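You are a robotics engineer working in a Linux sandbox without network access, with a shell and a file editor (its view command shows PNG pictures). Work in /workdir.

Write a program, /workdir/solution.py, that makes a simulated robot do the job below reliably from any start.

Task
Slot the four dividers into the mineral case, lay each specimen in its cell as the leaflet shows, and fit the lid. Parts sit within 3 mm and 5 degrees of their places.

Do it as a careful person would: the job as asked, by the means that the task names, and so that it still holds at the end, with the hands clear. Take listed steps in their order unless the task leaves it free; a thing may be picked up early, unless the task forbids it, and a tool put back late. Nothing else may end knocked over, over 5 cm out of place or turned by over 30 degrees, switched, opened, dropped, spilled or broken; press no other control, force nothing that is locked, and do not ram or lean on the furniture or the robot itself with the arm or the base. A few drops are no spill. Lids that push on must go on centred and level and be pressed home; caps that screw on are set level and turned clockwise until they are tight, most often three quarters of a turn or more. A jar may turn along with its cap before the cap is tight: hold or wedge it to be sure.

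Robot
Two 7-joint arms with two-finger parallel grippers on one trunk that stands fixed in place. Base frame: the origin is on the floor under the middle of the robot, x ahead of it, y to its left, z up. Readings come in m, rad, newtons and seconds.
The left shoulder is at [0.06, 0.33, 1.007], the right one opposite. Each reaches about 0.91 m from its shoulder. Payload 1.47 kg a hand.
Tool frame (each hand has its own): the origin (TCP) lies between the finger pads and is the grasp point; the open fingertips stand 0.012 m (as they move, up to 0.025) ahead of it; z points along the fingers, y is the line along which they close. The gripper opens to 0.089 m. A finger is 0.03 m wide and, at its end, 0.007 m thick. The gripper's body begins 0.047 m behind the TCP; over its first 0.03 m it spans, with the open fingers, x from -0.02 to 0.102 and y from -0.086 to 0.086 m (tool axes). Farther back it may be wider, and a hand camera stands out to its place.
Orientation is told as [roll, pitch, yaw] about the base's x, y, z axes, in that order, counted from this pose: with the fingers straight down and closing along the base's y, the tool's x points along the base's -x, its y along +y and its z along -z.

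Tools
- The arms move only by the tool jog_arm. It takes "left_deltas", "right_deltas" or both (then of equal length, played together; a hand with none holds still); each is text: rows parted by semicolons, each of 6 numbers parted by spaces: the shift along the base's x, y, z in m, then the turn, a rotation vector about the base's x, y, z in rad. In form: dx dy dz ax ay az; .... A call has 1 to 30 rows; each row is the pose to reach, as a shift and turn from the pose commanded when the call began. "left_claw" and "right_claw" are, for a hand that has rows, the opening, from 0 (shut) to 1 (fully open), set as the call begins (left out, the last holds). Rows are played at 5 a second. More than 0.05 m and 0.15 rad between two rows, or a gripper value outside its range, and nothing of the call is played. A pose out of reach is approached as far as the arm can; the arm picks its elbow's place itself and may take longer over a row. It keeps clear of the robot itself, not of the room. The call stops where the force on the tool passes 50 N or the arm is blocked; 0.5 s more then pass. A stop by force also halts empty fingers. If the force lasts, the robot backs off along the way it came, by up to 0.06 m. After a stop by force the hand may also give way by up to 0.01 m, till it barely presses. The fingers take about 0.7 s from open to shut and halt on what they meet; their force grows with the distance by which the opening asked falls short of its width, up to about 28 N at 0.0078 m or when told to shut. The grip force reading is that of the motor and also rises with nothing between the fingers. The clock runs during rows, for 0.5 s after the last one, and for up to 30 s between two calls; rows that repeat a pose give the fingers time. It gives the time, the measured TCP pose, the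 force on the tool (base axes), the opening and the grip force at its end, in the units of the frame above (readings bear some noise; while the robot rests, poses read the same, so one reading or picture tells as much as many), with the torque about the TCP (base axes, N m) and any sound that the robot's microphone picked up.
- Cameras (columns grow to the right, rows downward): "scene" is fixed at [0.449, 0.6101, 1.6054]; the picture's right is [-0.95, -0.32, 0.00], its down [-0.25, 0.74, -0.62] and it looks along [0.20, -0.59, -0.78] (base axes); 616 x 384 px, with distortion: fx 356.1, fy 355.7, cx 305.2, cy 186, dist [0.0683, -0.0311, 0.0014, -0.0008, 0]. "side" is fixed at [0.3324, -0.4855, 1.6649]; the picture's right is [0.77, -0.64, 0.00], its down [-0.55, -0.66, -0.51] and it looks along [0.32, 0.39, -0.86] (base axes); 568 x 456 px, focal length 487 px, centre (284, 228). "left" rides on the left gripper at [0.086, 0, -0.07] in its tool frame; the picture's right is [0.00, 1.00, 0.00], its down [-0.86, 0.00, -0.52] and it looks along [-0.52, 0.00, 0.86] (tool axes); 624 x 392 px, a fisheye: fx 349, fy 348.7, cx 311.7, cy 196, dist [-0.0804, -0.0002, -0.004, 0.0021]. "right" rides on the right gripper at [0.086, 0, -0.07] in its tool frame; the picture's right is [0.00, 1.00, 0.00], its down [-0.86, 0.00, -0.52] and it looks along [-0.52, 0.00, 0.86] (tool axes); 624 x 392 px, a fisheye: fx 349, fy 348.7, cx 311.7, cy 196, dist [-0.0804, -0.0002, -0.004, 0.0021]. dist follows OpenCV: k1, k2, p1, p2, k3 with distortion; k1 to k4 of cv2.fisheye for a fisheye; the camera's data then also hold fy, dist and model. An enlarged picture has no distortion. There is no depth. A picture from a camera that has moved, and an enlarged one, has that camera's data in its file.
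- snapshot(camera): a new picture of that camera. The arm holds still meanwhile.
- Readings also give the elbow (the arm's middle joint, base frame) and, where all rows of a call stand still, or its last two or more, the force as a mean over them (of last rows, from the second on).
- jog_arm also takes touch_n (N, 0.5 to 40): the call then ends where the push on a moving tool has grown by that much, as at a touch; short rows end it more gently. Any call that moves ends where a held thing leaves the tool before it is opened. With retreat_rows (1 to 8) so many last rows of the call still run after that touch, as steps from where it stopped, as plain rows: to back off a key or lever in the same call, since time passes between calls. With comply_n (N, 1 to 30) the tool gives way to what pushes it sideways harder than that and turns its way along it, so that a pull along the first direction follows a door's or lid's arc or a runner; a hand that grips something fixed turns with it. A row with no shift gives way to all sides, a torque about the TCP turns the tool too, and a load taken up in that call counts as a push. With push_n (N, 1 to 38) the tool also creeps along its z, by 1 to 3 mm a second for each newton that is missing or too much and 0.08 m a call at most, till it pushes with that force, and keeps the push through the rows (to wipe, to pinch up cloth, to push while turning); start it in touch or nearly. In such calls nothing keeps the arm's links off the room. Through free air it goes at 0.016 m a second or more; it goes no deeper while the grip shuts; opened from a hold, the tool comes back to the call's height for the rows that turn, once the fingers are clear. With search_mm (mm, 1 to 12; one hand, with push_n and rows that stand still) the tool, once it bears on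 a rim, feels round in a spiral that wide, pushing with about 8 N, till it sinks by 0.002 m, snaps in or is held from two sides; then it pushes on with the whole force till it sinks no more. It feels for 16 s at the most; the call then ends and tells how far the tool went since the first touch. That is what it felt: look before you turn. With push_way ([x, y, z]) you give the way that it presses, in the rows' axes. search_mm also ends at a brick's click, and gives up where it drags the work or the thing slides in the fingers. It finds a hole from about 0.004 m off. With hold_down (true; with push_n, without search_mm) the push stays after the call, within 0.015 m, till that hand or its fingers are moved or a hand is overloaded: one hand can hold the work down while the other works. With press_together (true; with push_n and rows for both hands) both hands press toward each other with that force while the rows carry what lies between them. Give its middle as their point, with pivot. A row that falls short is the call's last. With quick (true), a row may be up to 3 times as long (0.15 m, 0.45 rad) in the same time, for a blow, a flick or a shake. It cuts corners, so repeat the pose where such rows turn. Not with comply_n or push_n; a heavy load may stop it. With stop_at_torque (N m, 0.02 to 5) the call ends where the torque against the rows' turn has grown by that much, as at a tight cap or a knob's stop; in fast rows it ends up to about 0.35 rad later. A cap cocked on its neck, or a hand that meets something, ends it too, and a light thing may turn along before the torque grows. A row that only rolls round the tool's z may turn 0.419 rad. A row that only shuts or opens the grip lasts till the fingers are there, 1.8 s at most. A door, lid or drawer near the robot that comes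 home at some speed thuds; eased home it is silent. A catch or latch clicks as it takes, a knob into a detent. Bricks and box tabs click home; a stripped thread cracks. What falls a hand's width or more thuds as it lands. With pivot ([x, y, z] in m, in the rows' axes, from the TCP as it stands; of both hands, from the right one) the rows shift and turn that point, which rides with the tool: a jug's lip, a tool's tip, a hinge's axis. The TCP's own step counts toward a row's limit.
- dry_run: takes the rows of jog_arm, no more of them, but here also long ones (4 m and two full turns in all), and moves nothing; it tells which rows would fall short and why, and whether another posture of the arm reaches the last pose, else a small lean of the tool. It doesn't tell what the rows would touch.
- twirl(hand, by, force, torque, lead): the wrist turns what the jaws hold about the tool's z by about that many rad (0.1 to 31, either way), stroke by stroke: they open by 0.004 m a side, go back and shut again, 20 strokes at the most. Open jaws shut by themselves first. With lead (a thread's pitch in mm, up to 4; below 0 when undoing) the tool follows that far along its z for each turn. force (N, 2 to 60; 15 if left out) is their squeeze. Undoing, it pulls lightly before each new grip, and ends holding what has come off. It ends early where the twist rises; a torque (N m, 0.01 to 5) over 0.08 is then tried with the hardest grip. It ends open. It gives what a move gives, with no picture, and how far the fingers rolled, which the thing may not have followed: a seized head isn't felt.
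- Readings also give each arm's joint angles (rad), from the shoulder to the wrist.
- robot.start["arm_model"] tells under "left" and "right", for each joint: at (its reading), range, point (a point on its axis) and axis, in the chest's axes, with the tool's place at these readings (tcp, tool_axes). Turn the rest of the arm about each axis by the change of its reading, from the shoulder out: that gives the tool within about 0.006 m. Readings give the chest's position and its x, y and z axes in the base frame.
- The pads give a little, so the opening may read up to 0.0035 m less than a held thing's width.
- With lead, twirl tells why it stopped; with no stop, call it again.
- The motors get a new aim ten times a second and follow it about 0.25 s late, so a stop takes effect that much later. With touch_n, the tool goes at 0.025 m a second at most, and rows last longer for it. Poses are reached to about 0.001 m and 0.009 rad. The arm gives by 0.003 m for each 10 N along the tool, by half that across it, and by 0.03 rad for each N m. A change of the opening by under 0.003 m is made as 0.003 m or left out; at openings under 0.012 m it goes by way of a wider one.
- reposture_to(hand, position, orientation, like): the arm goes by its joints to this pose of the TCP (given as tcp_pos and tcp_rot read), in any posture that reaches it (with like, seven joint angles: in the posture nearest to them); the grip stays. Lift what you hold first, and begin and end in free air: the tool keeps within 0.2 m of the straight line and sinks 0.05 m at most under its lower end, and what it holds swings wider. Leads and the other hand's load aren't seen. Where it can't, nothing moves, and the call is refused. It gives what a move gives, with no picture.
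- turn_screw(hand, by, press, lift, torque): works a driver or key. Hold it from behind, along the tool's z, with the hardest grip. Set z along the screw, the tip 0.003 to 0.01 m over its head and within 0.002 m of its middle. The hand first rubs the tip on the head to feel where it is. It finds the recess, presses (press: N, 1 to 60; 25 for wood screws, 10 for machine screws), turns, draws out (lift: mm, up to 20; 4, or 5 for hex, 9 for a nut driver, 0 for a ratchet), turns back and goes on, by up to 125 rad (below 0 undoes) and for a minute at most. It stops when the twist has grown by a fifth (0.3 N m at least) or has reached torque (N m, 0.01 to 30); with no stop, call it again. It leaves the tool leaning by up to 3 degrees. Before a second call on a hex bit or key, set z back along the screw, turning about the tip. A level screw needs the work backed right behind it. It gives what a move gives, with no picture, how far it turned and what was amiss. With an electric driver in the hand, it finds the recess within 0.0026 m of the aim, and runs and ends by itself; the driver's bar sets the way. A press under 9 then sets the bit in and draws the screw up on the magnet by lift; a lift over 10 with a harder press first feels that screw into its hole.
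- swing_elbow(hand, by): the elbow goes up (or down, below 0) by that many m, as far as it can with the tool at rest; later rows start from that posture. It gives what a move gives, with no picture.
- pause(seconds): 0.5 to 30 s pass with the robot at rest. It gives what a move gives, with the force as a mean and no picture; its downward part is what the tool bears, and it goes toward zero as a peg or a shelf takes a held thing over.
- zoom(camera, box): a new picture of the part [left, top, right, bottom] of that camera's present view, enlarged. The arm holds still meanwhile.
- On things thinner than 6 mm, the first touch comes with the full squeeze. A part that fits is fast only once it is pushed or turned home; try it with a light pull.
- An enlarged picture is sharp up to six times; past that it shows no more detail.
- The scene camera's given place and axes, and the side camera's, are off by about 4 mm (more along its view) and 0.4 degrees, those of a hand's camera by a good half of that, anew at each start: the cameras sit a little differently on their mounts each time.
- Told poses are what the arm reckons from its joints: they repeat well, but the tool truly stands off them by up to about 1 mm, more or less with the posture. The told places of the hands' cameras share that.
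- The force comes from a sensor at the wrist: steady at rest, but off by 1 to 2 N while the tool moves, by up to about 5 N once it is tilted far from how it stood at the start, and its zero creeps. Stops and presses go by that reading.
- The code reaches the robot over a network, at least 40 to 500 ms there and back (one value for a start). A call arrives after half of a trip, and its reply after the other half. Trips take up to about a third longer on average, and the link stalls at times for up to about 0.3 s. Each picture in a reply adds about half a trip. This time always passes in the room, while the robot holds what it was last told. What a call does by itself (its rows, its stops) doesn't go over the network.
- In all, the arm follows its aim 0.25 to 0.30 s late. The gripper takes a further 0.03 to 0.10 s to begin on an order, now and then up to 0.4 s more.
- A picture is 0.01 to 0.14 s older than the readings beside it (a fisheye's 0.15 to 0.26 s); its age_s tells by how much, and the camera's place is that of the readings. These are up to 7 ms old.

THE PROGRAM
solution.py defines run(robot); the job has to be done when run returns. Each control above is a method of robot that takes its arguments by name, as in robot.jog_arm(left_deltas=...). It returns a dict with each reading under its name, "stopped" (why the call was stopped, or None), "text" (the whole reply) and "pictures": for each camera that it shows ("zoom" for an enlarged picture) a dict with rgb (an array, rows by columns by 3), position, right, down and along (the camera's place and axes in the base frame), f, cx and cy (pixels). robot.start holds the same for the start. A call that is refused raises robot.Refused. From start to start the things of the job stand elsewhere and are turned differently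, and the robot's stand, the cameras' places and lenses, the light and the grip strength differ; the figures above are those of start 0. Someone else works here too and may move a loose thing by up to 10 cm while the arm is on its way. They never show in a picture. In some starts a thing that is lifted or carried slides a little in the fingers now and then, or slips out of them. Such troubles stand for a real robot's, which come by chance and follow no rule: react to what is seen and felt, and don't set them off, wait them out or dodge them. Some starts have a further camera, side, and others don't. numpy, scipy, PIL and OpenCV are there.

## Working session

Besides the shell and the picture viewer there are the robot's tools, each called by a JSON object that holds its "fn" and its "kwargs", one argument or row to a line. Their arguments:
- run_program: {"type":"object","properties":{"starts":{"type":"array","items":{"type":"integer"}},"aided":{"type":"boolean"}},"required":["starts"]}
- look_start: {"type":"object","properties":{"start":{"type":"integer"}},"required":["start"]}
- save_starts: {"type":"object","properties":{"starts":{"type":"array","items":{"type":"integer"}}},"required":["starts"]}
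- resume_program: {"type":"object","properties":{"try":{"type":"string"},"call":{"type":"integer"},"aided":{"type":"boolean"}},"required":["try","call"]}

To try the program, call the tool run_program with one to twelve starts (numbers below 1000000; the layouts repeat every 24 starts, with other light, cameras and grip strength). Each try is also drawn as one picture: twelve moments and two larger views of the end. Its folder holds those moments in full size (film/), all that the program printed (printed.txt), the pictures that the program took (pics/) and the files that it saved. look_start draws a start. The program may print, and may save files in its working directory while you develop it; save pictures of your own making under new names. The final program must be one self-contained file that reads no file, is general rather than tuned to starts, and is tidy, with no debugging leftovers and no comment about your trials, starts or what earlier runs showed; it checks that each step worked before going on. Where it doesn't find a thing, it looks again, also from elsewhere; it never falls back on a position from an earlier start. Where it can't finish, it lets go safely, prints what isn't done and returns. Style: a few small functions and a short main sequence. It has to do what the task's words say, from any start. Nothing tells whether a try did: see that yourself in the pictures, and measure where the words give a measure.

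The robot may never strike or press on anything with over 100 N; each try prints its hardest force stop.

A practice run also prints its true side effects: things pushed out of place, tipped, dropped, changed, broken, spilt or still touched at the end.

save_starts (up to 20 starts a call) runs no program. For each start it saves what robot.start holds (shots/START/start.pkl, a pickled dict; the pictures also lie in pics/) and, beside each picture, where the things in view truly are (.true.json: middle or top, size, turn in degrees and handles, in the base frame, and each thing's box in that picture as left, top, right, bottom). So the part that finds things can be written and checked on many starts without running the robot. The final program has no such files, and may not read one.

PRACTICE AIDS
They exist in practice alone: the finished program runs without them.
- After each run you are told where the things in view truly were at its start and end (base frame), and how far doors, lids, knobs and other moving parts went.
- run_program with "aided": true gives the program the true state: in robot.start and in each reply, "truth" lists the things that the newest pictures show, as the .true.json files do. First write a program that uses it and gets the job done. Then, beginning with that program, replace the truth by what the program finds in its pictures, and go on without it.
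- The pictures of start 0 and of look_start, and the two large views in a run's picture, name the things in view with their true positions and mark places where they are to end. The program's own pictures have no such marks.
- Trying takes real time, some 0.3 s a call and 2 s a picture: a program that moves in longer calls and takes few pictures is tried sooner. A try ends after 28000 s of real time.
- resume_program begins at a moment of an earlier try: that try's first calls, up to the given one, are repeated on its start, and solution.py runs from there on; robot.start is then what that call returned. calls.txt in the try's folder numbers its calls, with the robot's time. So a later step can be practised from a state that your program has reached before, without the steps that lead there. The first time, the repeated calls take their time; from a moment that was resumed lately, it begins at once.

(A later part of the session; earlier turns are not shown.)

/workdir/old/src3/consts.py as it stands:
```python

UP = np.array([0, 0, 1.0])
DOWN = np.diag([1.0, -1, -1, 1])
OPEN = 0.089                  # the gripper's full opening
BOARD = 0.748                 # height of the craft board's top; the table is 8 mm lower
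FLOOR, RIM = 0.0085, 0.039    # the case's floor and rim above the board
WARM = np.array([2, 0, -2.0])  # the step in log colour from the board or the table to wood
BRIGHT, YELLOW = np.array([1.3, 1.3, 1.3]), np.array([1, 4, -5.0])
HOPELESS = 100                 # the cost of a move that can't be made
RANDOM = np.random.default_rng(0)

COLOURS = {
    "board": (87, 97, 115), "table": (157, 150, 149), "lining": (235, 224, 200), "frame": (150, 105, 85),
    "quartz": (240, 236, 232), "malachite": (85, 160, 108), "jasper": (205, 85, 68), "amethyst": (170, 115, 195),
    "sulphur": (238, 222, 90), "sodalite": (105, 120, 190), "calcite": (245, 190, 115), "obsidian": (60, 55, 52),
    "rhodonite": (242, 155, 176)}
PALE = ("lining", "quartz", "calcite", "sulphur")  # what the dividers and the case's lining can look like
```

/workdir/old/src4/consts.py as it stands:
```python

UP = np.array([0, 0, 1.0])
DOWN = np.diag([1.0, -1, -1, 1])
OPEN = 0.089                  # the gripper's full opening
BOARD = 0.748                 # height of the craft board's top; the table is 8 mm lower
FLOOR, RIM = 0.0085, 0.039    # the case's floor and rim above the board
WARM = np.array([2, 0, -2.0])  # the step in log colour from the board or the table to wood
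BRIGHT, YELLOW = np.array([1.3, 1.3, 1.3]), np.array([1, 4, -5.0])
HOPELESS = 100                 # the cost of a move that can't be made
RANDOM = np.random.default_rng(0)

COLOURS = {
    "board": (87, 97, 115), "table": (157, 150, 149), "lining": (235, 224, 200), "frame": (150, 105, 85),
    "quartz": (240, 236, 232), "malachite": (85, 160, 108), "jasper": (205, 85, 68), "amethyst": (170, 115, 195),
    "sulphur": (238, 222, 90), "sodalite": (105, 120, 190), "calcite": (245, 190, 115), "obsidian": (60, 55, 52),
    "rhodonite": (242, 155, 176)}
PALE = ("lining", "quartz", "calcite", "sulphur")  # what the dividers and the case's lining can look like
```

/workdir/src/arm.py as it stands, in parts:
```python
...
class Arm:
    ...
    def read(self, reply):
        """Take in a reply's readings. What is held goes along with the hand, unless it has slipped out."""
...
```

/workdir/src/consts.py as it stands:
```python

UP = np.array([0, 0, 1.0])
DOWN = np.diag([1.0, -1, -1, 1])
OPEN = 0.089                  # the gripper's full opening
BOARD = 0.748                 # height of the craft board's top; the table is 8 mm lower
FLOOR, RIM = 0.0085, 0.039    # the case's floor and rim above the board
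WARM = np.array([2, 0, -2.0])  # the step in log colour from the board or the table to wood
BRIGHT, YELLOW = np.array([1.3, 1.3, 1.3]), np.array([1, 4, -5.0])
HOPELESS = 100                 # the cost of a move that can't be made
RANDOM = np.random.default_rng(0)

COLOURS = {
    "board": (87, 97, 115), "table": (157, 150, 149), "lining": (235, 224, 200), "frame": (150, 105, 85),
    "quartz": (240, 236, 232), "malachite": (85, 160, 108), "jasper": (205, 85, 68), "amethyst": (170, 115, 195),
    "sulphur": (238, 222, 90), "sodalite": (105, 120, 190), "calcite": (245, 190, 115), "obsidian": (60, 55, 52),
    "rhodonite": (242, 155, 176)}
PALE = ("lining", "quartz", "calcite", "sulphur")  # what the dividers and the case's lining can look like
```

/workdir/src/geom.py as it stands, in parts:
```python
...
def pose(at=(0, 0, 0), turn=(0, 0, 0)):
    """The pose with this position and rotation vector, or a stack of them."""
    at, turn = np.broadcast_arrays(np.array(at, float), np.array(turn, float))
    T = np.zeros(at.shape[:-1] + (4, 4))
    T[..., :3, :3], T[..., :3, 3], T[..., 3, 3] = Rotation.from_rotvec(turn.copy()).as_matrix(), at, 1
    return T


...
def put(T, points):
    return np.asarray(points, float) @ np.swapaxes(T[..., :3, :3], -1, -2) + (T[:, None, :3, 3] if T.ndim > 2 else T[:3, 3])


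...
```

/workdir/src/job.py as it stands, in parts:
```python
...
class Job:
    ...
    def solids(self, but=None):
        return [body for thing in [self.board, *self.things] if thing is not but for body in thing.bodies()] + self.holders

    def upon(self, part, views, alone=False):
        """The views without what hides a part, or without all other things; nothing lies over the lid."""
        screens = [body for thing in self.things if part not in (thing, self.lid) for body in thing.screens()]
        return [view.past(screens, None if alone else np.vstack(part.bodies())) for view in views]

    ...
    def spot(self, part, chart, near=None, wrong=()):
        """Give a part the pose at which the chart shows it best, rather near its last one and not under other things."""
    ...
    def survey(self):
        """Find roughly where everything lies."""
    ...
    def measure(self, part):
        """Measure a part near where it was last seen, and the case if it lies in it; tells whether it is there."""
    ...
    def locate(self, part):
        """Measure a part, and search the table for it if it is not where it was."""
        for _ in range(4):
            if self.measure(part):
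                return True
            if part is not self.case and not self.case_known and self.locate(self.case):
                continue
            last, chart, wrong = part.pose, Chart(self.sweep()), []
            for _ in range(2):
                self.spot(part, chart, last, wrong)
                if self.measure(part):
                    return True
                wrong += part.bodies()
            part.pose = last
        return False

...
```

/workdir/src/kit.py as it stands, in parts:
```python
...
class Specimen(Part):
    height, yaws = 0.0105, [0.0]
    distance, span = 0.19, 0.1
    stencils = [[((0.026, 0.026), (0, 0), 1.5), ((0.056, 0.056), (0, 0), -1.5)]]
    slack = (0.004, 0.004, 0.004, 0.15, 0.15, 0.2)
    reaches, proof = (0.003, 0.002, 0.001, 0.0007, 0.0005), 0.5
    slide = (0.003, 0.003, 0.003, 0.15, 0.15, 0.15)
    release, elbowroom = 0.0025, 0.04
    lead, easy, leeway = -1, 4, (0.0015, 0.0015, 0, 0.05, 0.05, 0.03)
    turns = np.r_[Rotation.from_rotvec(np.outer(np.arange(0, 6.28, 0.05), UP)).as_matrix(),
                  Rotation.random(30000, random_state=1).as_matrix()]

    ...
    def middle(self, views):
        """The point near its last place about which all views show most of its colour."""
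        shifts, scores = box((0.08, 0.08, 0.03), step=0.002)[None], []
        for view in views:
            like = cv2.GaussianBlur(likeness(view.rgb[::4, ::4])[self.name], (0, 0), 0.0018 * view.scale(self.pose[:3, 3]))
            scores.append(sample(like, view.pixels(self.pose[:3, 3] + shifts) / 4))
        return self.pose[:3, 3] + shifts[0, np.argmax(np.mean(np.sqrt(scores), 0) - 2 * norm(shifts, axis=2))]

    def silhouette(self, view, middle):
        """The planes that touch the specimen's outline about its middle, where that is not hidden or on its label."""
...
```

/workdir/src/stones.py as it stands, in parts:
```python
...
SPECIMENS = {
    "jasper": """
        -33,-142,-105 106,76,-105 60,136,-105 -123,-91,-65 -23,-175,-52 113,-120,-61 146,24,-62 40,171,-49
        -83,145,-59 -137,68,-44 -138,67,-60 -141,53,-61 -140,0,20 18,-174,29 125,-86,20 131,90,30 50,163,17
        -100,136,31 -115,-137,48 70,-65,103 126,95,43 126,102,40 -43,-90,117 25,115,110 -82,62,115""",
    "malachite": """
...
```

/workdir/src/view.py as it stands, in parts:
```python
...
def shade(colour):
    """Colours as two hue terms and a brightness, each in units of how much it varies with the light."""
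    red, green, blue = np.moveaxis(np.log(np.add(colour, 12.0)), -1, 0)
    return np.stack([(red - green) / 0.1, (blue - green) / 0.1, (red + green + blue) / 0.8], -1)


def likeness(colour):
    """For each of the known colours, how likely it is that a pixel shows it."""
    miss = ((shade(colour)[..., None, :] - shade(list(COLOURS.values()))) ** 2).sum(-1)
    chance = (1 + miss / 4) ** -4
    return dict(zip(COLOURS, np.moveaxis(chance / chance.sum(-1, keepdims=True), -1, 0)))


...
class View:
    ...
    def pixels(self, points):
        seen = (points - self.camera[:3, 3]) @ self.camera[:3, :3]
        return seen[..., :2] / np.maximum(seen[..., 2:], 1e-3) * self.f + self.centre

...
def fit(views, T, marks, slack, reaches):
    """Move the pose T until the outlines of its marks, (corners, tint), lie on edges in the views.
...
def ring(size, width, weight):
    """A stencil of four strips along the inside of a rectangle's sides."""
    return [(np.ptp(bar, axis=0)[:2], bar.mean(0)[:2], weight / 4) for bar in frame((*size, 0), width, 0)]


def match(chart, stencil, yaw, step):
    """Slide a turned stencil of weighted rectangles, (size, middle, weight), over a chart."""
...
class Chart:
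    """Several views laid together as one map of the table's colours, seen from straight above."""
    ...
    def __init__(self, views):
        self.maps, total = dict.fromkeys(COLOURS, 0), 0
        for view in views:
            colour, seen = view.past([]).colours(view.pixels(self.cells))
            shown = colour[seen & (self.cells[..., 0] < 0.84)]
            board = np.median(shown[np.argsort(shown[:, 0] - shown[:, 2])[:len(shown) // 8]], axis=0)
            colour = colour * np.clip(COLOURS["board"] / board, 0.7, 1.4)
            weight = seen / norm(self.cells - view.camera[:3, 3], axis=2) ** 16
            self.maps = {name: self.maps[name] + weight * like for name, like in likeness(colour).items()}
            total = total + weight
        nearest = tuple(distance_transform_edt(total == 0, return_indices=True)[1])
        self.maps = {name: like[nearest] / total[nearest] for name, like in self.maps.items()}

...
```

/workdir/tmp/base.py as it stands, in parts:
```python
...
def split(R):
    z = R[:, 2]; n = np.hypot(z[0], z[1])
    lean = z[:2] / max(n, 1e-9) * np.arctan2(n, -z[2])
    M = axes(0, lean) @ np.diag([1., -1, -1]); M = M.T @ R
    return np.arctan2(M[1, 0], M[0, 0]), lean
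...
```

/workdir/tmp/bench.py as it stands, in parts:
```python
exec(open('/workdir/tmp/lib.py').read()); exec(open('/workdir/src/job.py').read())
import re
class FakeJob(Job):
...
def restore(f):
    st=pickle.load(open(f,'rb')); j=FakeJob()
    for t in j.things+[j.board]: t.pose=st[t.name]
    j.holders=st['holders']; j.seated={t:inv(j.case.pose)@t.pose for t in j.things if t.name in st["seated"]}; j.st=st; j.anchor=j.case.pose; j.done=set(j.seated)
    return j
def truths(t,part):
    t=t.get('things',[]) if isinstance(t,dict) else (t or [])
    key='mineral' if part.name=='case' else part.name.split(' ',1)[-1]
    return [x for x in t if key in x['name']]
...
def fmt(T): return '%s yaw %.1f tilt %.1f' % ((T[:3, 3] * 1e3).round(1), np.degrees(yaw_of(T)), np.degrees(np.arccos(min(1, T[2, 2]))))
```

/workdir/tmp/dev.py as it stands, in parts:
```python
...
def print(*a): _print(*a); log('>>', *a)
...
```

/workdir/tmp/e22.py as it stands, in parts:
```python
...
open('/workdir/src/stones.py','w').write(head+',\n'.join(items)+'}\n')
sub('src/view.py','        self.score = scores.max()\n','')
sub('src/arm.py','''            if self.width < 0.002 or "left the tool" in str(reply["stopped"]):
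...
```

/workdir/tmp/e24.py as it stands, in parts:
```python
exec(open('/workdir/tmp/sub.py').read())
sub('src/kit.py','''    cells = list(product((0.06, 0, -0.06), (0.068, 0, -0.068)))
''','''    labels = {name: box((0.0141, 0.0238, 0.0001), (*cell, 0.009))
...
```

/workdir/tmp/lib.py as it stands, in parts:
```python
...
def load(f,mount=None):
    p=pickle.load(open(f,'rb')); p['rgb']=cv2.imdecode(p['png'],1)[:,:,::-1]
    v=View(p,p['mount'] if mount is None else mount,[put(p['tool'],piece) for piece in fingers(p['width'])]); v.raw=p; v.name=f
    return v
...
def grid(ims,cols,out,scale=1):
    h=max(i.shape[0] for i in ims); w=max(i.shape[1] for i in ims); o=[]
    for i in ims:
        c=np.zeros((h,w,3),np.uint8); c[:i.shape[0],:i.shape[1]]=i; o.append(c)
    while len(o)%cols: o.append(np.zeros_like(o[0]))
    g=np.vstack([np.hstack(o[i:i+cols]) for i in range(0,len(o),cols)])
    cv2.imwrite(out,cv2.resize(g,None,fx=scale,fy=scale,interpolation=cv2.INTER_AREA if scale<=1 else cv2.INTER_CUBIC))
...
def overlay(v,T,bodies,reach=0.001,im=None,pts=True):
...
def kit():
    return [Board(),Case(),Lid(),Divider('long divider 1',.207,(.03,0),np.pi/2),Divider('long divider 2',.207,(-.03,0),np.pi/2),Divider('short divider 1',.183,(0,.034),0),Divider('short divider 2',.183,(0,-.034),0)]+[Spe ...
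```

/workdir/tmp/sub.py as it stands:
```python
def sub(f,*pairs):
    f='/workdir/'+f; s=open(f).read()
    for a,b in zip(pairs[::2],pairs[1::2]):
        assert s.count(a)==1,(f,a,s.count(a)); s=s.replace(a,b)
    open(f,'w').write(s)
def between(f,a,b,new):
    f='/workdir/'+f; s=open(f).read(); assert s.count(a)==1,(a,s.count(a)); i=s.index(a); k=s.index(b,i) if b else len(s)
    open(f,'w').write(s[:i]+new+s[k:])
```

View /workdir/tmp/v1.png

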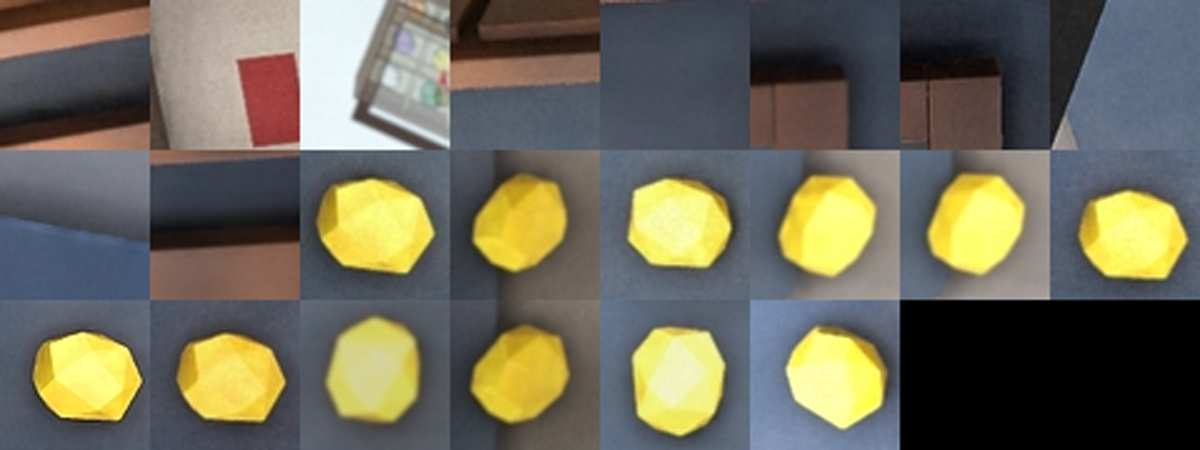

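```bash
cd /workdir && cat > tmp/s4.py <<'E'
exec(open('/workdir/tmp/bench.py').read())
runs=[r for r in sorted(os.listdir('runs')) if glob.glob(f'runs/{r}/001_s*.pkl') and r>='014' and r!='015_start2']
ims=[]; data={}
for run in runs:
    fs=sorted(glob.glob(f'runs/{run}/00[1-6]_*.pkl'))
    views=[load(f) for f in fs]
    tr={}
    for v in views:
        t=v.raw['truth']; t=t.get('things',[]) if isinstance(t,dict) else (t or [])
        for x in t: tr[x['name']]=x
    for name in SPECIMENS:
        c=[x for x in tr.values() if name in x['name']]
        p=np.array(c[0]['centre'])
        v=min(views,key=lambda v:norm(v.camera[:3,3]-p))
        px=v.pixels(p).astype(int); crop=v.raw['rgb'][max(px[1]-30,0):px[1]+30,max(px[0]-30,0):px[0]+30]
        data.setdefault(name,[]).append(np.median(crop[20:40,20:40].reshape(-1,3),axis=0).astype(int).tolist())
        ims.append(np.ascontiguousarray(crop[:,:,::-1]))
for k,v in data.items(): print(k,' '.join('%d,%d,%d'%tuple(x) for x in v))
n=len(runs)
ims=[ims[r*9+k] for k in range(9) for r in range(n)]
grid(ims,n,'tmp/v1.png',1.5)
E
python3 tmp/s4.py
```

```text
jasper 236,97,75 224,116,97 207,84,64 254,110,90 193,73,57 225,87,66 218,92,75 241,145,121 230,137,122 242,158,141 253,109,84
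malachite 139,224,157 74,156,101 119,210,142 89,184,125 120,204,143 95,194,126 65,144,91 81,150,97 69,146,94 82,175,118 110,227,160
quartz 255,255,255 250,251,240 249,251,252 255,255,255 255,255,255 255,255,255 247,237,232 213,211,204 235,236,226 242,243,244 255,255,255
sodalite 140,160,238 118,129,201 127,148,226 131,157,248 104,132,223 113,131,214 89,101,173 161,172,228 108,121,189 127,150,226 133,160,254
sulphur 250,246,114 234,198,50 250,251,157 255,255,120 255,254,120 255,250,121 249,224,95 213,211,142 224,190,49 242,243,184 255,255,167
amethyst 209,143,237 159,106,188 193,131,219 222,154,254 192,135,223 158,105,187 140,89,164 211,145,222 158,105,186 201,143,232 250,190,255
rhodonite 255,193,212 251,188,205 255,182,201 255,238,254 255,183,210 251,141,169 238,134,159 213,140,154 232,138,158 242,170,194 255,186,221
obsidian 89,80,76 86,78,75 77,71,69 91,87,87 83,77,76 79,71,70 77,71,69 80,71,66 91,81,79 75,71,71 92,88,93
calcite 255,248,183 251,239,195 250,230,166 255,237,152 255,234,154 254,165,75 248,191,114 214,210,177 233,193,119 242,233,174 255,255,172
```

View /workdir/tmp/v1.png

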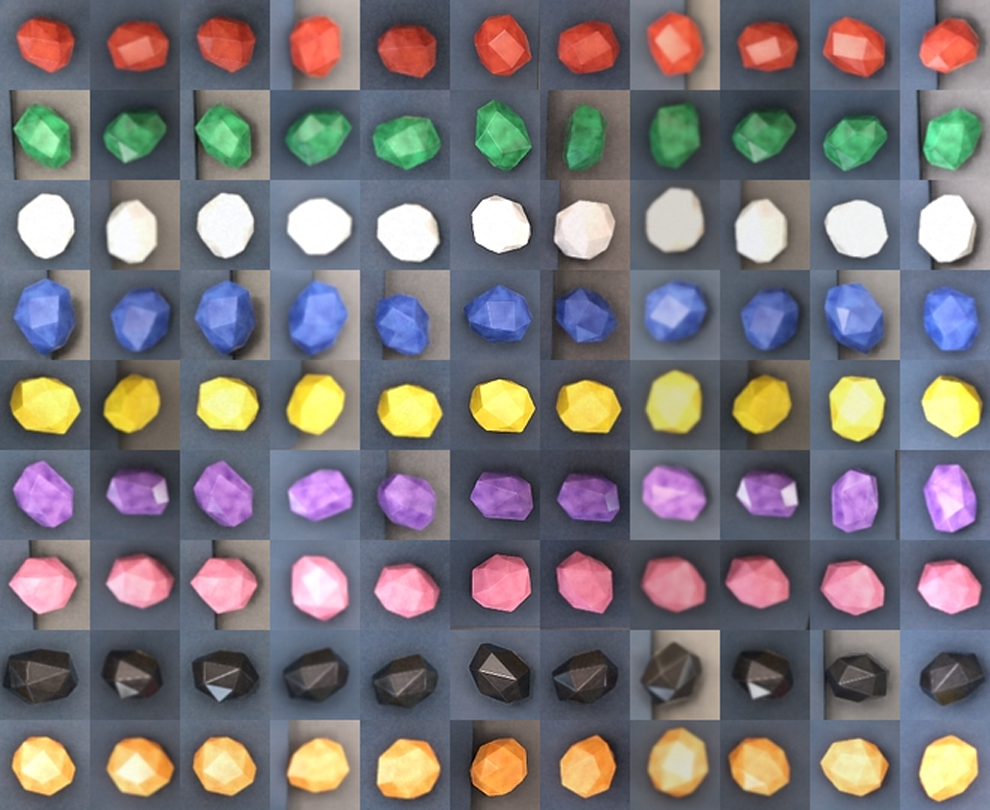

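```bash
cd /workdir && cp -r src old/src5 && cat > tmp/s5.py <<'E'
exec(open('/workdir/tmp/bench.py').read())
runs=sys.argv[1:] or [r for r in sorted(os.listdir('runs')) if glob.glob(f'runs/{r}/001_s*.pkl') and r>='014' and r!='015_start2']
for run in runs:
    fs=sorted(glob.glob(f'runs/{run}/00[1-6]_*.pkl'))
    views=[load(f) for f in fs]
    tr={}
    for v in views:
        t=v.raw['truth']; t=t.get('things',[]) if isinstance(t,dict) else (t or [])
        for x in t: tr[x['name']]=x
    j=FakeJob(); j.holders=[]; j.sweep=lambda: views; j.anchor=np.eye(4)
    out=[]
    def find(self, part, chance):
        chart = sum(self.maps[name] for name in part.colours)
        scores = (chance * np.array([np.min([match(chart, stencil, yaw, self.step) for stencil in part.stencils], 0) for yaw in part.yaws])).max(0)
        c=truths(list(tr.values()),part)
        if c:
            near=np.min([norm(self.cells[...,:2]-x['centre'][:2],axis=2) for x in c],0)
            a,b=scores[near<0.012].max(),scores[near>0.035].max()
            out.append('%s %.2f/%.2f%s'%(part.name[:4],a,b,'!!' if b>a else '!' if b>0.6*a else ''))
        return _find(self,part,chance)
    if '_find' not in globals(): _find=Chart.find
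    Chart.find=find
    j.survey(); print(run[4:],' '.join(out))
E
python3 tmp/s5.py
cat > tmp/e.py <<'E'
exec(open('/workdir/tmp/sub.py').read())
sub('src/kit.py','stencils = [[((0.026, 0.026), (0, 0), 1.5), ((0.056, 0.056), (0, 0), -1.5)]]','stencils = [[((0.028, 0.028), (0, 0), 1), side] for side in ring((0.06, 0.06), 0.008, -4)]')
E
python3 tmp/e.py; python3 tmp/s5.py
```

```text
start0 boar 0.37/0.24! case 0.47/0.28 lid 0.76/0.32 far  0.50/0.50!! near 0.50/0.27 left 0.51/0.48! righ 0.02/0.48!! jasp 1.02/0.17 mala 0.91/0.57! quar 0.55/0.11 soda 0.96/0.22 sulp 0.71/0.48! amet 0.89/0.18 rhod 0.83/0.14 obsi 0.83/0.57! calc 0.51/0.17
start3 boar 0.42/0.28! case 0.44/0.30! lid 0.74/0.41 far  0.63/0.62! near 0.03/0.62!! left 0.66/0.65! righ 0.01/0.65!! jasp 0.89/0.16 mala 0.96/0.55 quar 0.64/0.31 soda 0.89/0.30 sulp 0.98/0.46 amet 1.01/0.17 rhod 0.83/0.19 obsi 0.62/0.73!! calc 0.65/0.14
start0 boar 0.34/0.23! case 0.45/0.28! lid 0.72/0.31 far  0.48/0.50!! near 0.48/0.30! left 0.57/0.52! righ 0.02/0.52!! jasp 1.02/0.17 mala 0.91/0.58! quar 0.64/0.10 soda 0.95/0.30 sulp 0.44/0.41! amet 0.91/0.21 rhod 0.92/0.17 obsi 0.76/0.53! calc 0.66/0.19
start2 boar 0.42/0.25! case 0.37/0.20 lid 0.63/0.29 far  0.38/0.37! near 0.02/0.37!! left 0.39/0.37! righ 0.01/0.37!! jasp 0.80/0.15 mala 0.96/0.58 quar 0.37/0.16 soda 0.82/0.30 sulp 0.58/0.42! amet 0.96/0.18 rhod 0.37/0.02 obsi 0.75/0.53! calc 0.69/0.30
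start4 boar 0.39/0.29! case 0.48/0.29! lid 0.79/0.34 far  0.52/0.57!! near 0.52/0.48! left 0.59/0.64!! righ 0.59/0.45! jasp 1.06/0.18 mala 1.01/0.62! quar 0.58/0.22 soda 0.93/0.26 sulp 0.83/0.43 amet 0.97/0.19 rhod 0.92/0.18 obsi 0.77/0.56! calc 0.90/0.20
start5 boar 0.45/0.28! case 0.47/0.29! lid 0.63/0.37 far  0.54/0.51! near 0.02/0.51!! left 0.60/0.49! righ 0.01/0.49!! jasp 0.98/0.16 mala 0.97/0.56 quar 0.65/0.10 soda 0.92/0.30 sulp 0.78/0.38 amet 1.02/0.20 rhod 0.90/0.17 obsi 0.82/0.52! calc 0.79/0.20
start6 boar 0.47/0.30! case 0.49/0.30! lid 0.69/0.38 far  0.64/0.62! near 0.03/0.62!! left 0.61/0.69!! righ 0.61/0.27 jasp 1.01/0.18 mala 0.90/0.59! quar 0.54/0.29 soda 0.87/0.31 sulp 0.99/0.43 amet 1.01/0.19 rhod 0.94/0.20 obsi 0.75/0.55! calc 0.86/0.20
start1 boar 0.41/0.30! case 0.43/0.26 lid 0.75/0.36 far  0.53/0.45! near 0.01/0.45!! left 0.36/0.35! righ 0.02/0.35!! jasp 0.69/0.18 mala 1.01/0.54 quar 0.56/0.13 soda 0.94/0.23 sulp 0.29/0.36!! amet 0.99/0.20 rhod 0.95/0.10 obsi 0.78/0.53! calc 0.38/0.37!
start3 boar 0.42/0.28! case 0.48/0.29! lid 0.77/0.38 far  0.56/0.59!! near 0.56/0.36! left 0.64/0.68!! righ 0.64/0.37 jasp 0.76/0.17 mala 0.98/0.56 quar 0.63/0.28 soda 0.87/0.25 sulp 0.99/0.38 amet 0.96/0.16 rhod 0.78/0.19 obsi 0.63/0.73!! calc 0.63/0.19
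start7 boar 0.41/0.26! case 0.42/0.25 lid 0.63/0.28 far  0.52/0.53!! near 0.52/0.26 left 0.46/0.48!! righ 0.46/0.40! jasp 0.75/0.18 mala 1.01/0.55 quar 0.52/0.08 soda 0.95/0.30 sulp 0.38/0.46!! amet 1.04/0.20 rhod 0.96/0.15 obsi 0.83/0.55! calc 0.62/0.45!
start8 boar 0.34/0.23! case 0.34/0.20 lid 0.56/0.26 far  0.32/0.28! near 0.02/0.28!! left 0.39/0.33! righ 0.01/0.33!! jasp 0.96/0.14 mala 0.93/0.54 quar 0.27/0.14 soda 0.94/0.32 sulp 0.47/0.55!! amet 0.70/0.18 rhod 0.82/0.08 obsi 0.82/0.54! calc 0.61/0.54!
Still running in the background as job /tmp/bash_jobs.1000/b69e1f48c181 (pid 6814).
```

```bash
cd /workdir && kill -- -$(cat /tmp/bash_jobs.1000/b69e1f48c181/pid); grep -n "stencils = \[\[" src/kit.py; cat > tmp/s5.py <<'E'
exec(open('/workdir/tmp/bench.py').read())
runs=sys.argv[1:] or [r for r in sorted(os.listdir('runs')) if glob.glob(f'runs/{r}/001_s*.pkl') and r>='014' and r!='015_start2']
for run in runs:
    fs=sorted(glob.glob(f'runs/{run}/00[1-6]_*.pkl'))
    views=[load(f) for f in fs]
    tr={}
    for v in views:
        t=v.raw['truth']; t=t.get('things',[]) if isinstance(t,dict) else (t or [])
        for x in t: tr[x['name']]=x
    j=restore(sorted(glob.glob(f'runs/{run}/state_*.pk'))[0]); t0=time.time(); chart=Chart(views); t1=time.time()
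    for s in j.specimens: s.pose=None
    out=[]
    def find(self, part, chance):
        chart = sum(self.maps[name] for name in part.colours)
        scores = (chance * np.array([np.min([match(chart, stencil, yaw, self.step) for stencil in part.stencils], 0) for yaw in part.yaws])).max(0)
        c=truths(list(tr.values()),part)
        if c:
            near=np.min([norm(self.cells[...,:2]-x['centre'][:2],axis=2) for x in c],0)
            a,b=scores[near<0.012].max(),scores[near>0.035].max(); at=self.cells[near>0.035][scores[near>0.035].argmax()][:2].round(2)
            out.append('%s %.2f/%.2f%s'%(part.name[:4],a,b,'!!%s'%at if b>a else '!%s'%at if b>0.6*a else ''))
        return _find(self,part,chance)
    if '_find' not in globals(): _find=Chart.find
    Chart.find=find
    for s in j.specimens: j.spot(s,chart)
    print(run[4:],' '.join(out),'%.0f %.0f'%(t1-t0,time.time()-t1))
E
time python3 tmp/s5.py
```

```text
235:    stencils = [[((0.028, 0.028), (0, 0), 1), side] for side in ring((0.06, 0.06), 0.008, -4)]
start0 jasp 0.85/0.13 mala 0.80/0.17 quar 0.46/0.05 soda 0.83/0.13 sulp 0.63/0.08 amet 0.79/0.14 rhod 0.76/0.10 obsi 0.71/0.29 calc 0.50/0.13 1 1
start3 jasp 0.71/0.12 mala 0.81/0.17 quar 0.47/0.26 soda 0.80/0.18 sulp 0.84/0.15 amet 0.80/0.13 rhod 0.74/0.15 obsi 0.56/0.39![ 0.48 -0.23] calc 0.59/0.11 1 1
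start0 jasp 0.85/0.13 mala 0.79/0.19 quar 0.53/0.05 soda 0.84/0.22 sulp 0.42/0.13 amet 0.81/0.15 rhod 0.83/0.13 obsi 0.66/0.30 calc 0.61/0.15 1 1
start2 jasp 0.71/0.11 mala 0.86/0.21 quar 0.31/0.12 soda 0.74/0.22 sulp 0.56/0.01 amet 0.81/0.14 rhod 0.42/0.02 obsi 0.65/0.33 calc 0.62/0.18 1 1
start4 jasp 0.88/0.13 mala 0.87/0.22 quar 0.47/0.17 soda 0.80/0.15 sulp 0.73/0.08 amet 0.82/0.15 rhod 0.84/0.13 obsi 0.69/0.31 calc 0.78/0.15 1 1
start5 jasp 0.83/0.12 mala 0.84/0.18 quar 0.53/0.05 soda 0.80/0.23 sulp 0.68/0.16 amet 0.86/0.15 rhod 0.84/0.13 obsi 0.73/0.30 calc 0.68/0.15 1 1
start6 jasp 0.83/0.14 mala 0.80/0.19 quar 0.41/0.18 soda 0.77/0.18 sulp 0.85/0.17 amet 0.85/0.14 rhod 0.87/0.15 obsi 0.66/0.37 calc 0.75/0.15 1 1
start1 jasp 0.61/0.13 mala 0.89/0.19 quar 0.45/0.10 soda 0.84/0.14 sulp 0.30/0.03 amet 0.89/0.15 rhod 0.86/0.07 obsi 0.73/0.31 calc 0.39/0.14 1 1
start3 jasp 0.60/0.13 mala 0.83/0.17 quar 0.47/0.15 soda 0.80/0.13 sulp 0.85/0.09 amet 0.74/0.13 rhod 0.70/0.15 obsi 0.56/0.37![0.57 0.1 ] calc 0.58/0.14 1 1
start7 jasp 0.66/0.13 mala 0.89/0.21 quar 0.42/0.07 soda 0.82/0.22 sulp 0.34/0.14 amet 0.87/0.15 rhod 0.86/0.11 obsi 0.80/0.33 calc 0.56/0.15 1 1
start8 jasp 0.80/0.10 mala 0.79/0.19 quar 0.19/0.10 soda 0.84/0.17 sulp 0.40/0.27![0.88 0.41] amet 0.65/0.14 rhod 0.72/0.06 obsi 0.71/0.28 calc 0.55/0.20 1 1
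real	0m16.029s
user	0m15.510s
sys	0m0.785s
```

```bash
cd /workdir && cat > tmp/e.py <<'E'
exec(open('/workdir/tmp/sub.py').read())
sub('src/view.py','colour = colour * np.clip(COLOURS["board"] / board, 0.7, 1.4)','colour = np.maximum(colour * np.clip(COLOURS["board"] / board, 0.7, 1.4), 2 * colour - 255)')
sub('src/consts.py','"sulphur": (238, 222, 90)','"sulphur": (240, 232, 105)')
sub('src/job.py','''            for _ in range(2):
                self.spot(part, chart, last, wrong)''','''            for near in (last, None):
                self.spot(part, chart, near, wrong)''')
E
python3 tmp/e.py; python3 tmp/s5.py
cat > tmp/b3.py <<'E'
exec(open('/workdir/tmp/bench.py').read())
def drops():
    for run in ['020_start6','021_start1','021_start3','021_start7','021_start8']+[r for r in sorted(os.listdir('/workdir/runs')) if r>='022']:
        files=sorted(glob.glob(f'/workdir/runs/{run}/*_meas_*.pkl')); states=sorted(glob.glob(f'/workdir/runs/{run}/state_*.pk'))
        log=open(f'/workdir/runs/{run}/log.txt').read()
        for m in re.finditer(r'((?:   c\d+ look \d+ meas_\S+\n(?:(?!   c\d+ look|MEASURE).*\n)*)+)MEASURE (\S+) (\S+) ',log):
            ns=[int(x) for x in re.findall(r'look (\d+)',m[1])]
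            if m[2] not in SPECIMENS or len(ns)<4: continue
            yield run,m[2],ns,m[3]
def setup(run,name,ns):
    j=restore(f'/workdir/runs/{run}/state_%04d.pk'%ns[-1]); part=[t for t in j.things if t.name==name][0]
    views=[load(glob.glob(f'/workdir/runs/{run}/{k:03d}_*.pkl')[0]) for k in ns[:3]]
    tr=[x for v in views for x in truths(v.raw['truth'],part)]
    return j,part,views,(tr[-1] if tr else None)
if __name__=='__main__' and len(sys.argv)>1 and sys.argv[1]=='all':
    bad=0; n=0
    for k,(run,name,ns,ok) in enumerate(drops()):
        if len(sys.argv)>2 and k%2!=int(sys.argv[2]): continue
        j,part,views,tr=setup(run,name,ns)
        if tr is None: continue
        aim=views[0].raw['point']
        if norm(aim-tr['centre'])>0.04: continue
        part.pose=pose(aim); t0=time.time()
        T,s=j.match(part,views) if hasattr(j,'match') else (None,None)
        if T is None:
            part.pose,_=part.measure(j.upon(part,views)); T,s=part.measure(j.upon(part,views),[part.pose])
        d=norm(T[:3,3]-tr['centre'])*1e3; dt=np.degrees(np.arccos(min(1,T[2,2])))-tr.get('tilt',0)
        good=d<2 and abs(dt)<6; n+=1; bad+=not(good and s>=part.proof)
        print(run,ns[0],name[:5],'aim off %.0f'%(norm(aim-tr['centre'])*1e3),'s %.2f d %.1f dt %.0f tilt %s'%(s,d,dt,tr.get('tilt')),'' if good and s>=part.proof else 'FALSE' if s>=part.proof else 'weak' if good else 'MISS','%.0fs'%(time.time()-t0))
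    print(bad,'of',n)
E
export OMP_NUM_THREADS=1; (python3 tmp/b3.py all 0 > tmp/o0.txt & python3 tmp/b3.py all 1 > tmp/o1.txt; wait); cat tmp/o0.txt tmp/o1.txt | sort
```

```text
start0 jasp 0.86/0.13 mala 0.83/0.17 quar 0.58/0.08 soda 0.84/0.13 sulp 0.82/0.09 amet 0.81/0.14 rhod 0.83/0.15 obsi 0.71/0.29 calc 0.69/0.13 1 1
start3 jasp 0.71/0.12 mala 0.81/0.17 quar 0.47/0.26 soda 0.80/0.18 sulp 0.81/0.16 amet 0.80/0.13 rhod 0.74/0.15 obsi 0.56/0.39![ 0.48 -0.23] calc 0.60/0.11 1 1
start0 jasp 0.85/0.13 mala 0.79/0.19 quar 0.57/0.07 soda 0.84/0.22 sulp 0.76/0.18 amet 0.82/0.15 rhod 0.86/0.16 obsi 0.66/0.30 calc 0.70/0.13 1 1
start2 jasp 0.78/0.13 mala 0.86/0.21 quar 0.58/0.24 soda 0.81/0.22 sulp 0.81/0.33 amet 0.83/0.15 rhod 0.59/0.06 obsi 0.65/0.33 calc 0.44/0.09 1 1
start4 jasp 0.88/0.13 mala 0.87/0.22 quar 0.60/0.16 soda 0.80/0.15 sulp 0.88/0.12 amet 0.82/0.15 rhod 0.87/0.16 obsi 0.69/0.31 calc 0.83/0.15 1 1
start5 jasp 0.84/0.12 mala 0.84/0.18 quar 0.57/0.07 soda 0.82/0.23 sulp 0.84/0.10 amet 0.87/0.15 rhod 0.86/0.15 obsi 0.73/0.30 calc 0.71/0.15 1 1
start6 jasp 0.83/0.14 mala 0.80/0.19 quar 0.41/0.18 soda 0.77/0.18 sulp 0.87/0.13 amet 0.85/0.14 rhod 0.87/0.15 obsi 0.66/0.37 calc 0.78/0.16 1 1
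start1 jasp 0.75/0.13 mala 0.89/0.19 quar 0.45/0.09 soda 0.88/0.14 sulp 0.42/0.30![0.88 0.39] amet 0.91/0.15 rhod 0.86/0.14 obsi 0.73/0.31 calc 0.43/0.14 1 1
start3 jasp 0.60/0.13 mala 0.83/0.17 quar 0.47/0.13 soda 0.80/0.13 sulp 0.81/0.11 amet 0.74/0.13 rhod 0.70/0.15 obsi 0.56/0.37![0.57 0.1 ] calc 0.58/0.14 1 1
start7 jasp 0.70/0.14 mala 0.89/0.21 quar 0.56/0.09 soda 0.85/0.22 sulp 0.63/0.06 amet 0.88/0.15 rhod 0.88/0.16 obsi 0.80/0.33 calc 0.74/0.15 1 1
start8 jasp 0.86/0.15 mala 0.81/0.17 quar 0.53/0.30 soda 0.82/0.18 sulp 0.87/0.66![ 0.71 -0.34] amet 0.80/0.31 rhod 0.46/0.07 obsi 0.71/0.28 calc 0.15/0.10![ 0.61 -0.06] 1 1
020_start6 57 sulph aim off 14 s 0.62 d 0.8 dt 0 tilt 134  1s
020_start6 76 sulph aim off 13 s 0.68 d 0.5 dt -1 tilt 134  1s
021_start1 112 jaspe aim off 9 s 0.78 d 1.0 dt 1 tilt 0  1s
021_start1 122 malac aim off 15 s 0.71 d 1.7 dt -1 tilt 86  1s
021_start1 132 quart aim off 12 s 0.63 d 0.8 dt 0 tilt 175  1s
021_start1 142 sodal aim off 15 s 0.23 d 4.0 dt -97 tilt 169 MISS 1s
021_start1 212 ameth aim off 20 s 0.71 d 0.5 dt -0 tilt 35  1s
021_start1 222 rhodo aim off 16 s 0.74 d 0.4 dt 0 tilt 0  1s
021_start1 232 obsid aim off 6 s 0.22 d 6.0 dt -74 tilt 75 MISS 1s
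021_start1 242 calci aim off 10 s 0.71 d 0.8 dt 0 tilt 46  1s
021_start3 103 quart aim off 6 s 0.68 d 1.3 dt -0 tilt 175  1s
021_start3 113 sodal aim off 3 s 0.78 d 0.3 dt 1 tilt 0  1s
021_start3 123 sulph aim off 6 s 0.70 d 0.8 dt 0 tilt 173  1s
021_start3 133 ameth aim off 8 s 0.72 d 1.0 dt -1 tilt 33  1s
021_start3 143 rhodo aim off 9 s 0.73 d 0.6 dt 0 tilt 0  1s
021_start3 162 obsid aim off 8 s 0.72 d 1.0 dt -0 tilt 18  1s
021_start3 172 calci aim off 11 s 0.77 d 0.6 dt 0 tilt 73  1s
021_start3 83 jaspe aim off 2 s 0.75 d 1.4 dt 0 tilt 70  1s
021_start3 93 malac aim off 10 s 0.80 d 0.3 dt 1 tilt 0  1s
021_start7 105 quart aim off 9 s 0.57 d 0.7 dt -0 tilt 1  1s
021_start7 115 sodal aim off 9 s 0.68 d 0.9 dt -0 tilt 115  1s
021_start7 185 ameth aim off 7 s 0.71 d 0.6 dt 1 tilt 139  1s
021_start7 195 rhodo aim off 9 s 0.77 d 0.9 dt 0 tilt 0  1s
021_start7 205 obsid aim off 6 s 0.60 d 0.9 dt 1 tilt 166  1s
021_start7 215 calci aim off 5 s 0.75 d 0.7 dt 1 tilt 0  1s
021_start7 85 jaspe aim off 13 s 0.72 d 1.6 dt -0 tilt 173  1s
021_start7 95 malac aim off 14 s 0.69 d 0.8 dt -0 tilt 85  1s
021_start8 120 quart aim off 12 s 0.70 d 1.2 dt 0 tilt 0  1s
021_start8 130 sodal aim off 6 s 0.72 d 1.2 dt -0 tilt 115  1s
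021_start8 200 ameth aim off 12 s 0.76 d 2.3 dt 0 tilt 80 FALSE 1s
021_start8 210 rhodo aim off 15 s 0.71 d 1.1 dt -0 tilt 98  1s
021_start8 220 obsid aim off 11 s 0.65 d 0.6 dt 1 tilt 133  1s
021_start8 230 calci aim off 4 s 0.27 d 3.9 dt -106 tilt 170 MISS 1s
021_start8 79 jaspe aim off 8 s 0.73 d 1.4 dt -0 tilt 77  1s
021_start8 89 malac aim off 16 s 0.79 d 0.6 dt 1 tilt 0  1s
2 of 17
2 of 18
```

```bash
cd /workdir && cat > tmp/e.py <<'E'
exec(open('/workdir/tmp/sub.py').read())
sub('src/view.py','''            colour = np.maximum(colour * np.clip(COLOURS["board"] / board, 0.7, 1.4), 2 * colour - 255)
''','','likeness(colour).items()','likeness(colour, np.clip(board / COLOURS["board"], 0.7, 1.4)).items()')
sub('src/view.py','''def likeness(colour):
    """For each of the known colours, how likely it is that a pixel shows it."""
    miss = ((shade(colour)[..., None, :] - shade(list(COLOURS.values()))) ** 2).sum(-1)
''','''def likeness(colour, light=1):
    """For each of the known colours, how likely it is that a pixel shows it; the specimens may glare."""
    known, glare = np.multiply(list(COLOURS.values()), light), [[1.5 if name in SPECIMENS else 1] for name in COLOURS]
    miss = np.min([((shade(colour)[..., None, :] - shade(np.minimum(known * gain, 255))) ** 2).sum(-1) for gain in (1, glare)], 0)
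''')
sub('src/consts.py','"sulphur": (240, 232, 105)','"sulphur": (238, 222, 90)')
E
python3 tmp/e.py; python3 tmp/s5.py
cat > tmp/b4.py <<'E'
__name__='x'
exec(open('/workdir/tmp/b3.py').read())
ims=[]
want=[tuple(a.split(':')) for a in sys.argv[1:]]
for run,name,ns,ok in drops():
    if (run,str(ns[0])) not in want: continue
    j,part,views,tr=setup(run,name,ns); part.pose=pose(views[0].raw['point'])
    v=j.upon(part,views); mid=part.middle(v); print(run,name,'middle',((mid-tr['centre'])*1e3).round(1),[len(part.silhouette(x,mid)) for x in v])
    part.pose=pose(tr['centre']); v2=j.upon(part,views)
    R=Rotation.random(20000,random_state=2); tilt=np.degrees(np.arccos(R.as_matrix()[:,2,2])); R=R[abs(tilt-tr['tilt'])<4]
    fits=[fit(v2,pose(tr['centre'],r),part.marks,part.slack,part.reaches) for r in R.as_rotvec()[:200]]
    T,s=max(fits,key=lambda f:f[1]); print('  brute',fmt(T),s)
    for x in v:
        im=overlay(x,T,part.marks,0.0005,pts=False); pl=part.silhouette(x,mid)
        print('   gaps',((pl[:,3]-(pl[:,:3]@put(T,part.solids[0]).T).max(1))*1e3).round(0))
        cv2.circle(im,tuple(x.pixels(mid).astype(int)),5,(0,0,255),-1)
        ims.append(im)
grid(ims,3,'/workdir/tmp/v1.png',0.6)
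E
python3 tmp/b4.py 021_start1:142 021_start1:232 021_start8:230
```

```text
start0 jasp 0.87/0.14 mala 0.83/0.17 quar 0.26/0.05 soda 0.81/0.13 sulp 0.72/0.21 amet 0.80/0.15 rhod 0.60/0.10 obsi 0.70/0.36 calc 0.57/0.10 1 1
start3 jasp 0.80/0.14 mala 0.81/0.17 quar 0.38/0.22 soda 0.80/0.18 sulp 0.85/0.15 amet 0.80/0.13 rhod 0.72/0.14 obsi 0.60/0.35 calc 0.61/0.09 1 1
start0 jasp 0.86/0.15 mala 0.80/0.18 quar 0.32/0.06 soda 0.82/0.22 sulp 0.70/0.15 amet 0.83/0.16 rhod 0.70/0.13 obsi 0.67/0.37 calc 0.70/0.09 1 1
start2 jasp 0.77/0.13 mala 0.87/0.18 quar 0.18/0.06 soda 0.73/0.22 sulp 0.69/0.35 amet 0.80/0.17 rhod 0.48/0.07 obsi 0.67/0.37 calc 0.31/0.18 1 1
start4 jasp 0.89/0.15 mala 0.86/0.23 quar 0.29/0.11 soda 0.78/0.16 sulp 0.82/0.26 amet 0.83/0.19 rhod 0.67/0.12 obsi 0.74/0.37 calc 0.62/0.13 1 1
start5 jasp 0.85/0.15 mala 0.84/0.18 quar 0.32/0.05 soda 0.80/0.24 sulp 0.80/0.17 amet 0.87/0.16 rhod 0.73/0.13 obsi 0.76/0.36 calc 0.62/0.11 1 1
start6 jasp 0.83/0.14 mala 0.79/0.19 quar 0.39/0.17 soda 0.77/0.18 sulp 0.88/0.17 amet 0.85/0.14 rhod 0.83/0.15 obsi 0.70/0.37 calc 0.74/0.15 1 1
start1 jasp 0.76/0.14 mala 0.89/0.17 quar 0.37/0.07 soda 0.80/0.14 sulp 0.48/0.10 amet 0.87/0.15 rhod 0.85/0.09 obsi 0.65/0.36 calc 0.48/0.16 1 1
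start3 jasp 0.64/0.14 mala 0.82/0.17 quar 0.44/0.13 soda 0.80/0.13 sulp 0.85/0.11 amet 0.74/0.13 rhod 0.74/0.13 obsi 0.61/0.37![ 0.83 -0.49] calc 0.59/0.14 1 1
start7 jasp 0.77/0.15 mala 0.89/0.18 quar 0.26/0.05 soda 0.80/0.22 sulp 0.56/0.30 amet 0.86/0.16 rhod 0.74/0.11 obsi 0.65/0.39 calc 0.52/0.15 1 1
start8 jasp 0.85/0.13 mala 0.81/0.16 quar 0.05/0.06!![0.52 0.04] soda 0.82/0.18 sulp 0.56/0.38![ 0.71 -0.34] amet 0.69/0.25 rhod 0.51/0.07 obsi 0.70/0.33 calc 0.42/0.16 1 1
021_start1 sodalite middle [2.1 0.3 4.8] [32, 32, 27]
  brute [ 605.6 -122.6  765.8] yaw 105.0 tilt 168.8 0.7200647249190939
   gaps [-1. -0. -0.  0. -0. -0. -0. -0. -0.  0.  1.  3.  5.  5.  5.  4.  2. -2. -2. -2. -2. -3. -5. -7. -6. -5. -6. -7. -5. -3. -2. -1.]
   gaps [-1. -1. -0. -0.  0. -0. -0. -0. -0. -0. -0.  0. -0. -0. -0. -0. -0. -0. -0. -0. -0.  0.  0.  0. -0. -1. -1. -1. -0. -0. -0. -1.]
   gaps [-1.  0.  0. -0. -0.  0.  0. -0. -0.  0. -0. -1. -2. -1. -1. -2. -3. -3. -2. -4. -3. -2. -1. -1. -1. -1. -1.]
021_start1 obsidian middle [ 2.8 -1.4 -4.1] [23, 32, 32]
  brute [ 724.3 -101.1  771.3] yaw 52.9 tilt 74.8 0.6834094368340944
   gaps [-3. -1. -1. -1. -1. -1. -1. -1. -1. -1. -1. -1. -0. -1. -2. -1. -3. -4. -5. -4. -3. -3. -3.]
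   gaps [ 2.  2.  2.  3.  3.  1. -1. -1. -1. -2. -4. -2. -2. -2. -2. -2. -3. -5. -5. -4. -2. -1. -1. -1. -1. -1. -0. -0. -0. -0.  1.  2.]
   gaps [-1. -1. -1. -3. -5. -4. -4. -4. -4. -2. -1. -2. -3. -3. -1. -1. -1. -1. -1. -1. -0. -1. -1. -2. -1. -0. -0. -1. -0. -1. -1. -1.]
021_start8 calcite middle [0.2 0.2 5.9] [32, 28, 32]
  brute [741.5 -70.3 765.8] yaw 96.4 tilt 170.4 0.772875816993464
   gaps [-1. -1. -0. -0. -0. -0. -0.  0. -0. -0. -0. -0. -0. -0.  0. -0. -0. -0. -0. -0. -0.  0. -0. -0. -0. -0. -0. -0. -0. -0. -1. -1.]
   gaps [-1. -1. -1. -0. -0. -0. -0. -0.  0.  0.  0.  0.  1.  1.  0.  0. -0. -0. -2. -4. -6. -8. -7. -5. -6. -4. -2. -1.]
   gaps [-1. -1. -0. -0. -1. -0.  0. -0. -0.  1.  0. -0.  0. -0. -0. -0. -0.  0. -1. -1. -1. -2. -3. -5. -6. -6. -5. -4. -2. -1. -1. -1.]
```

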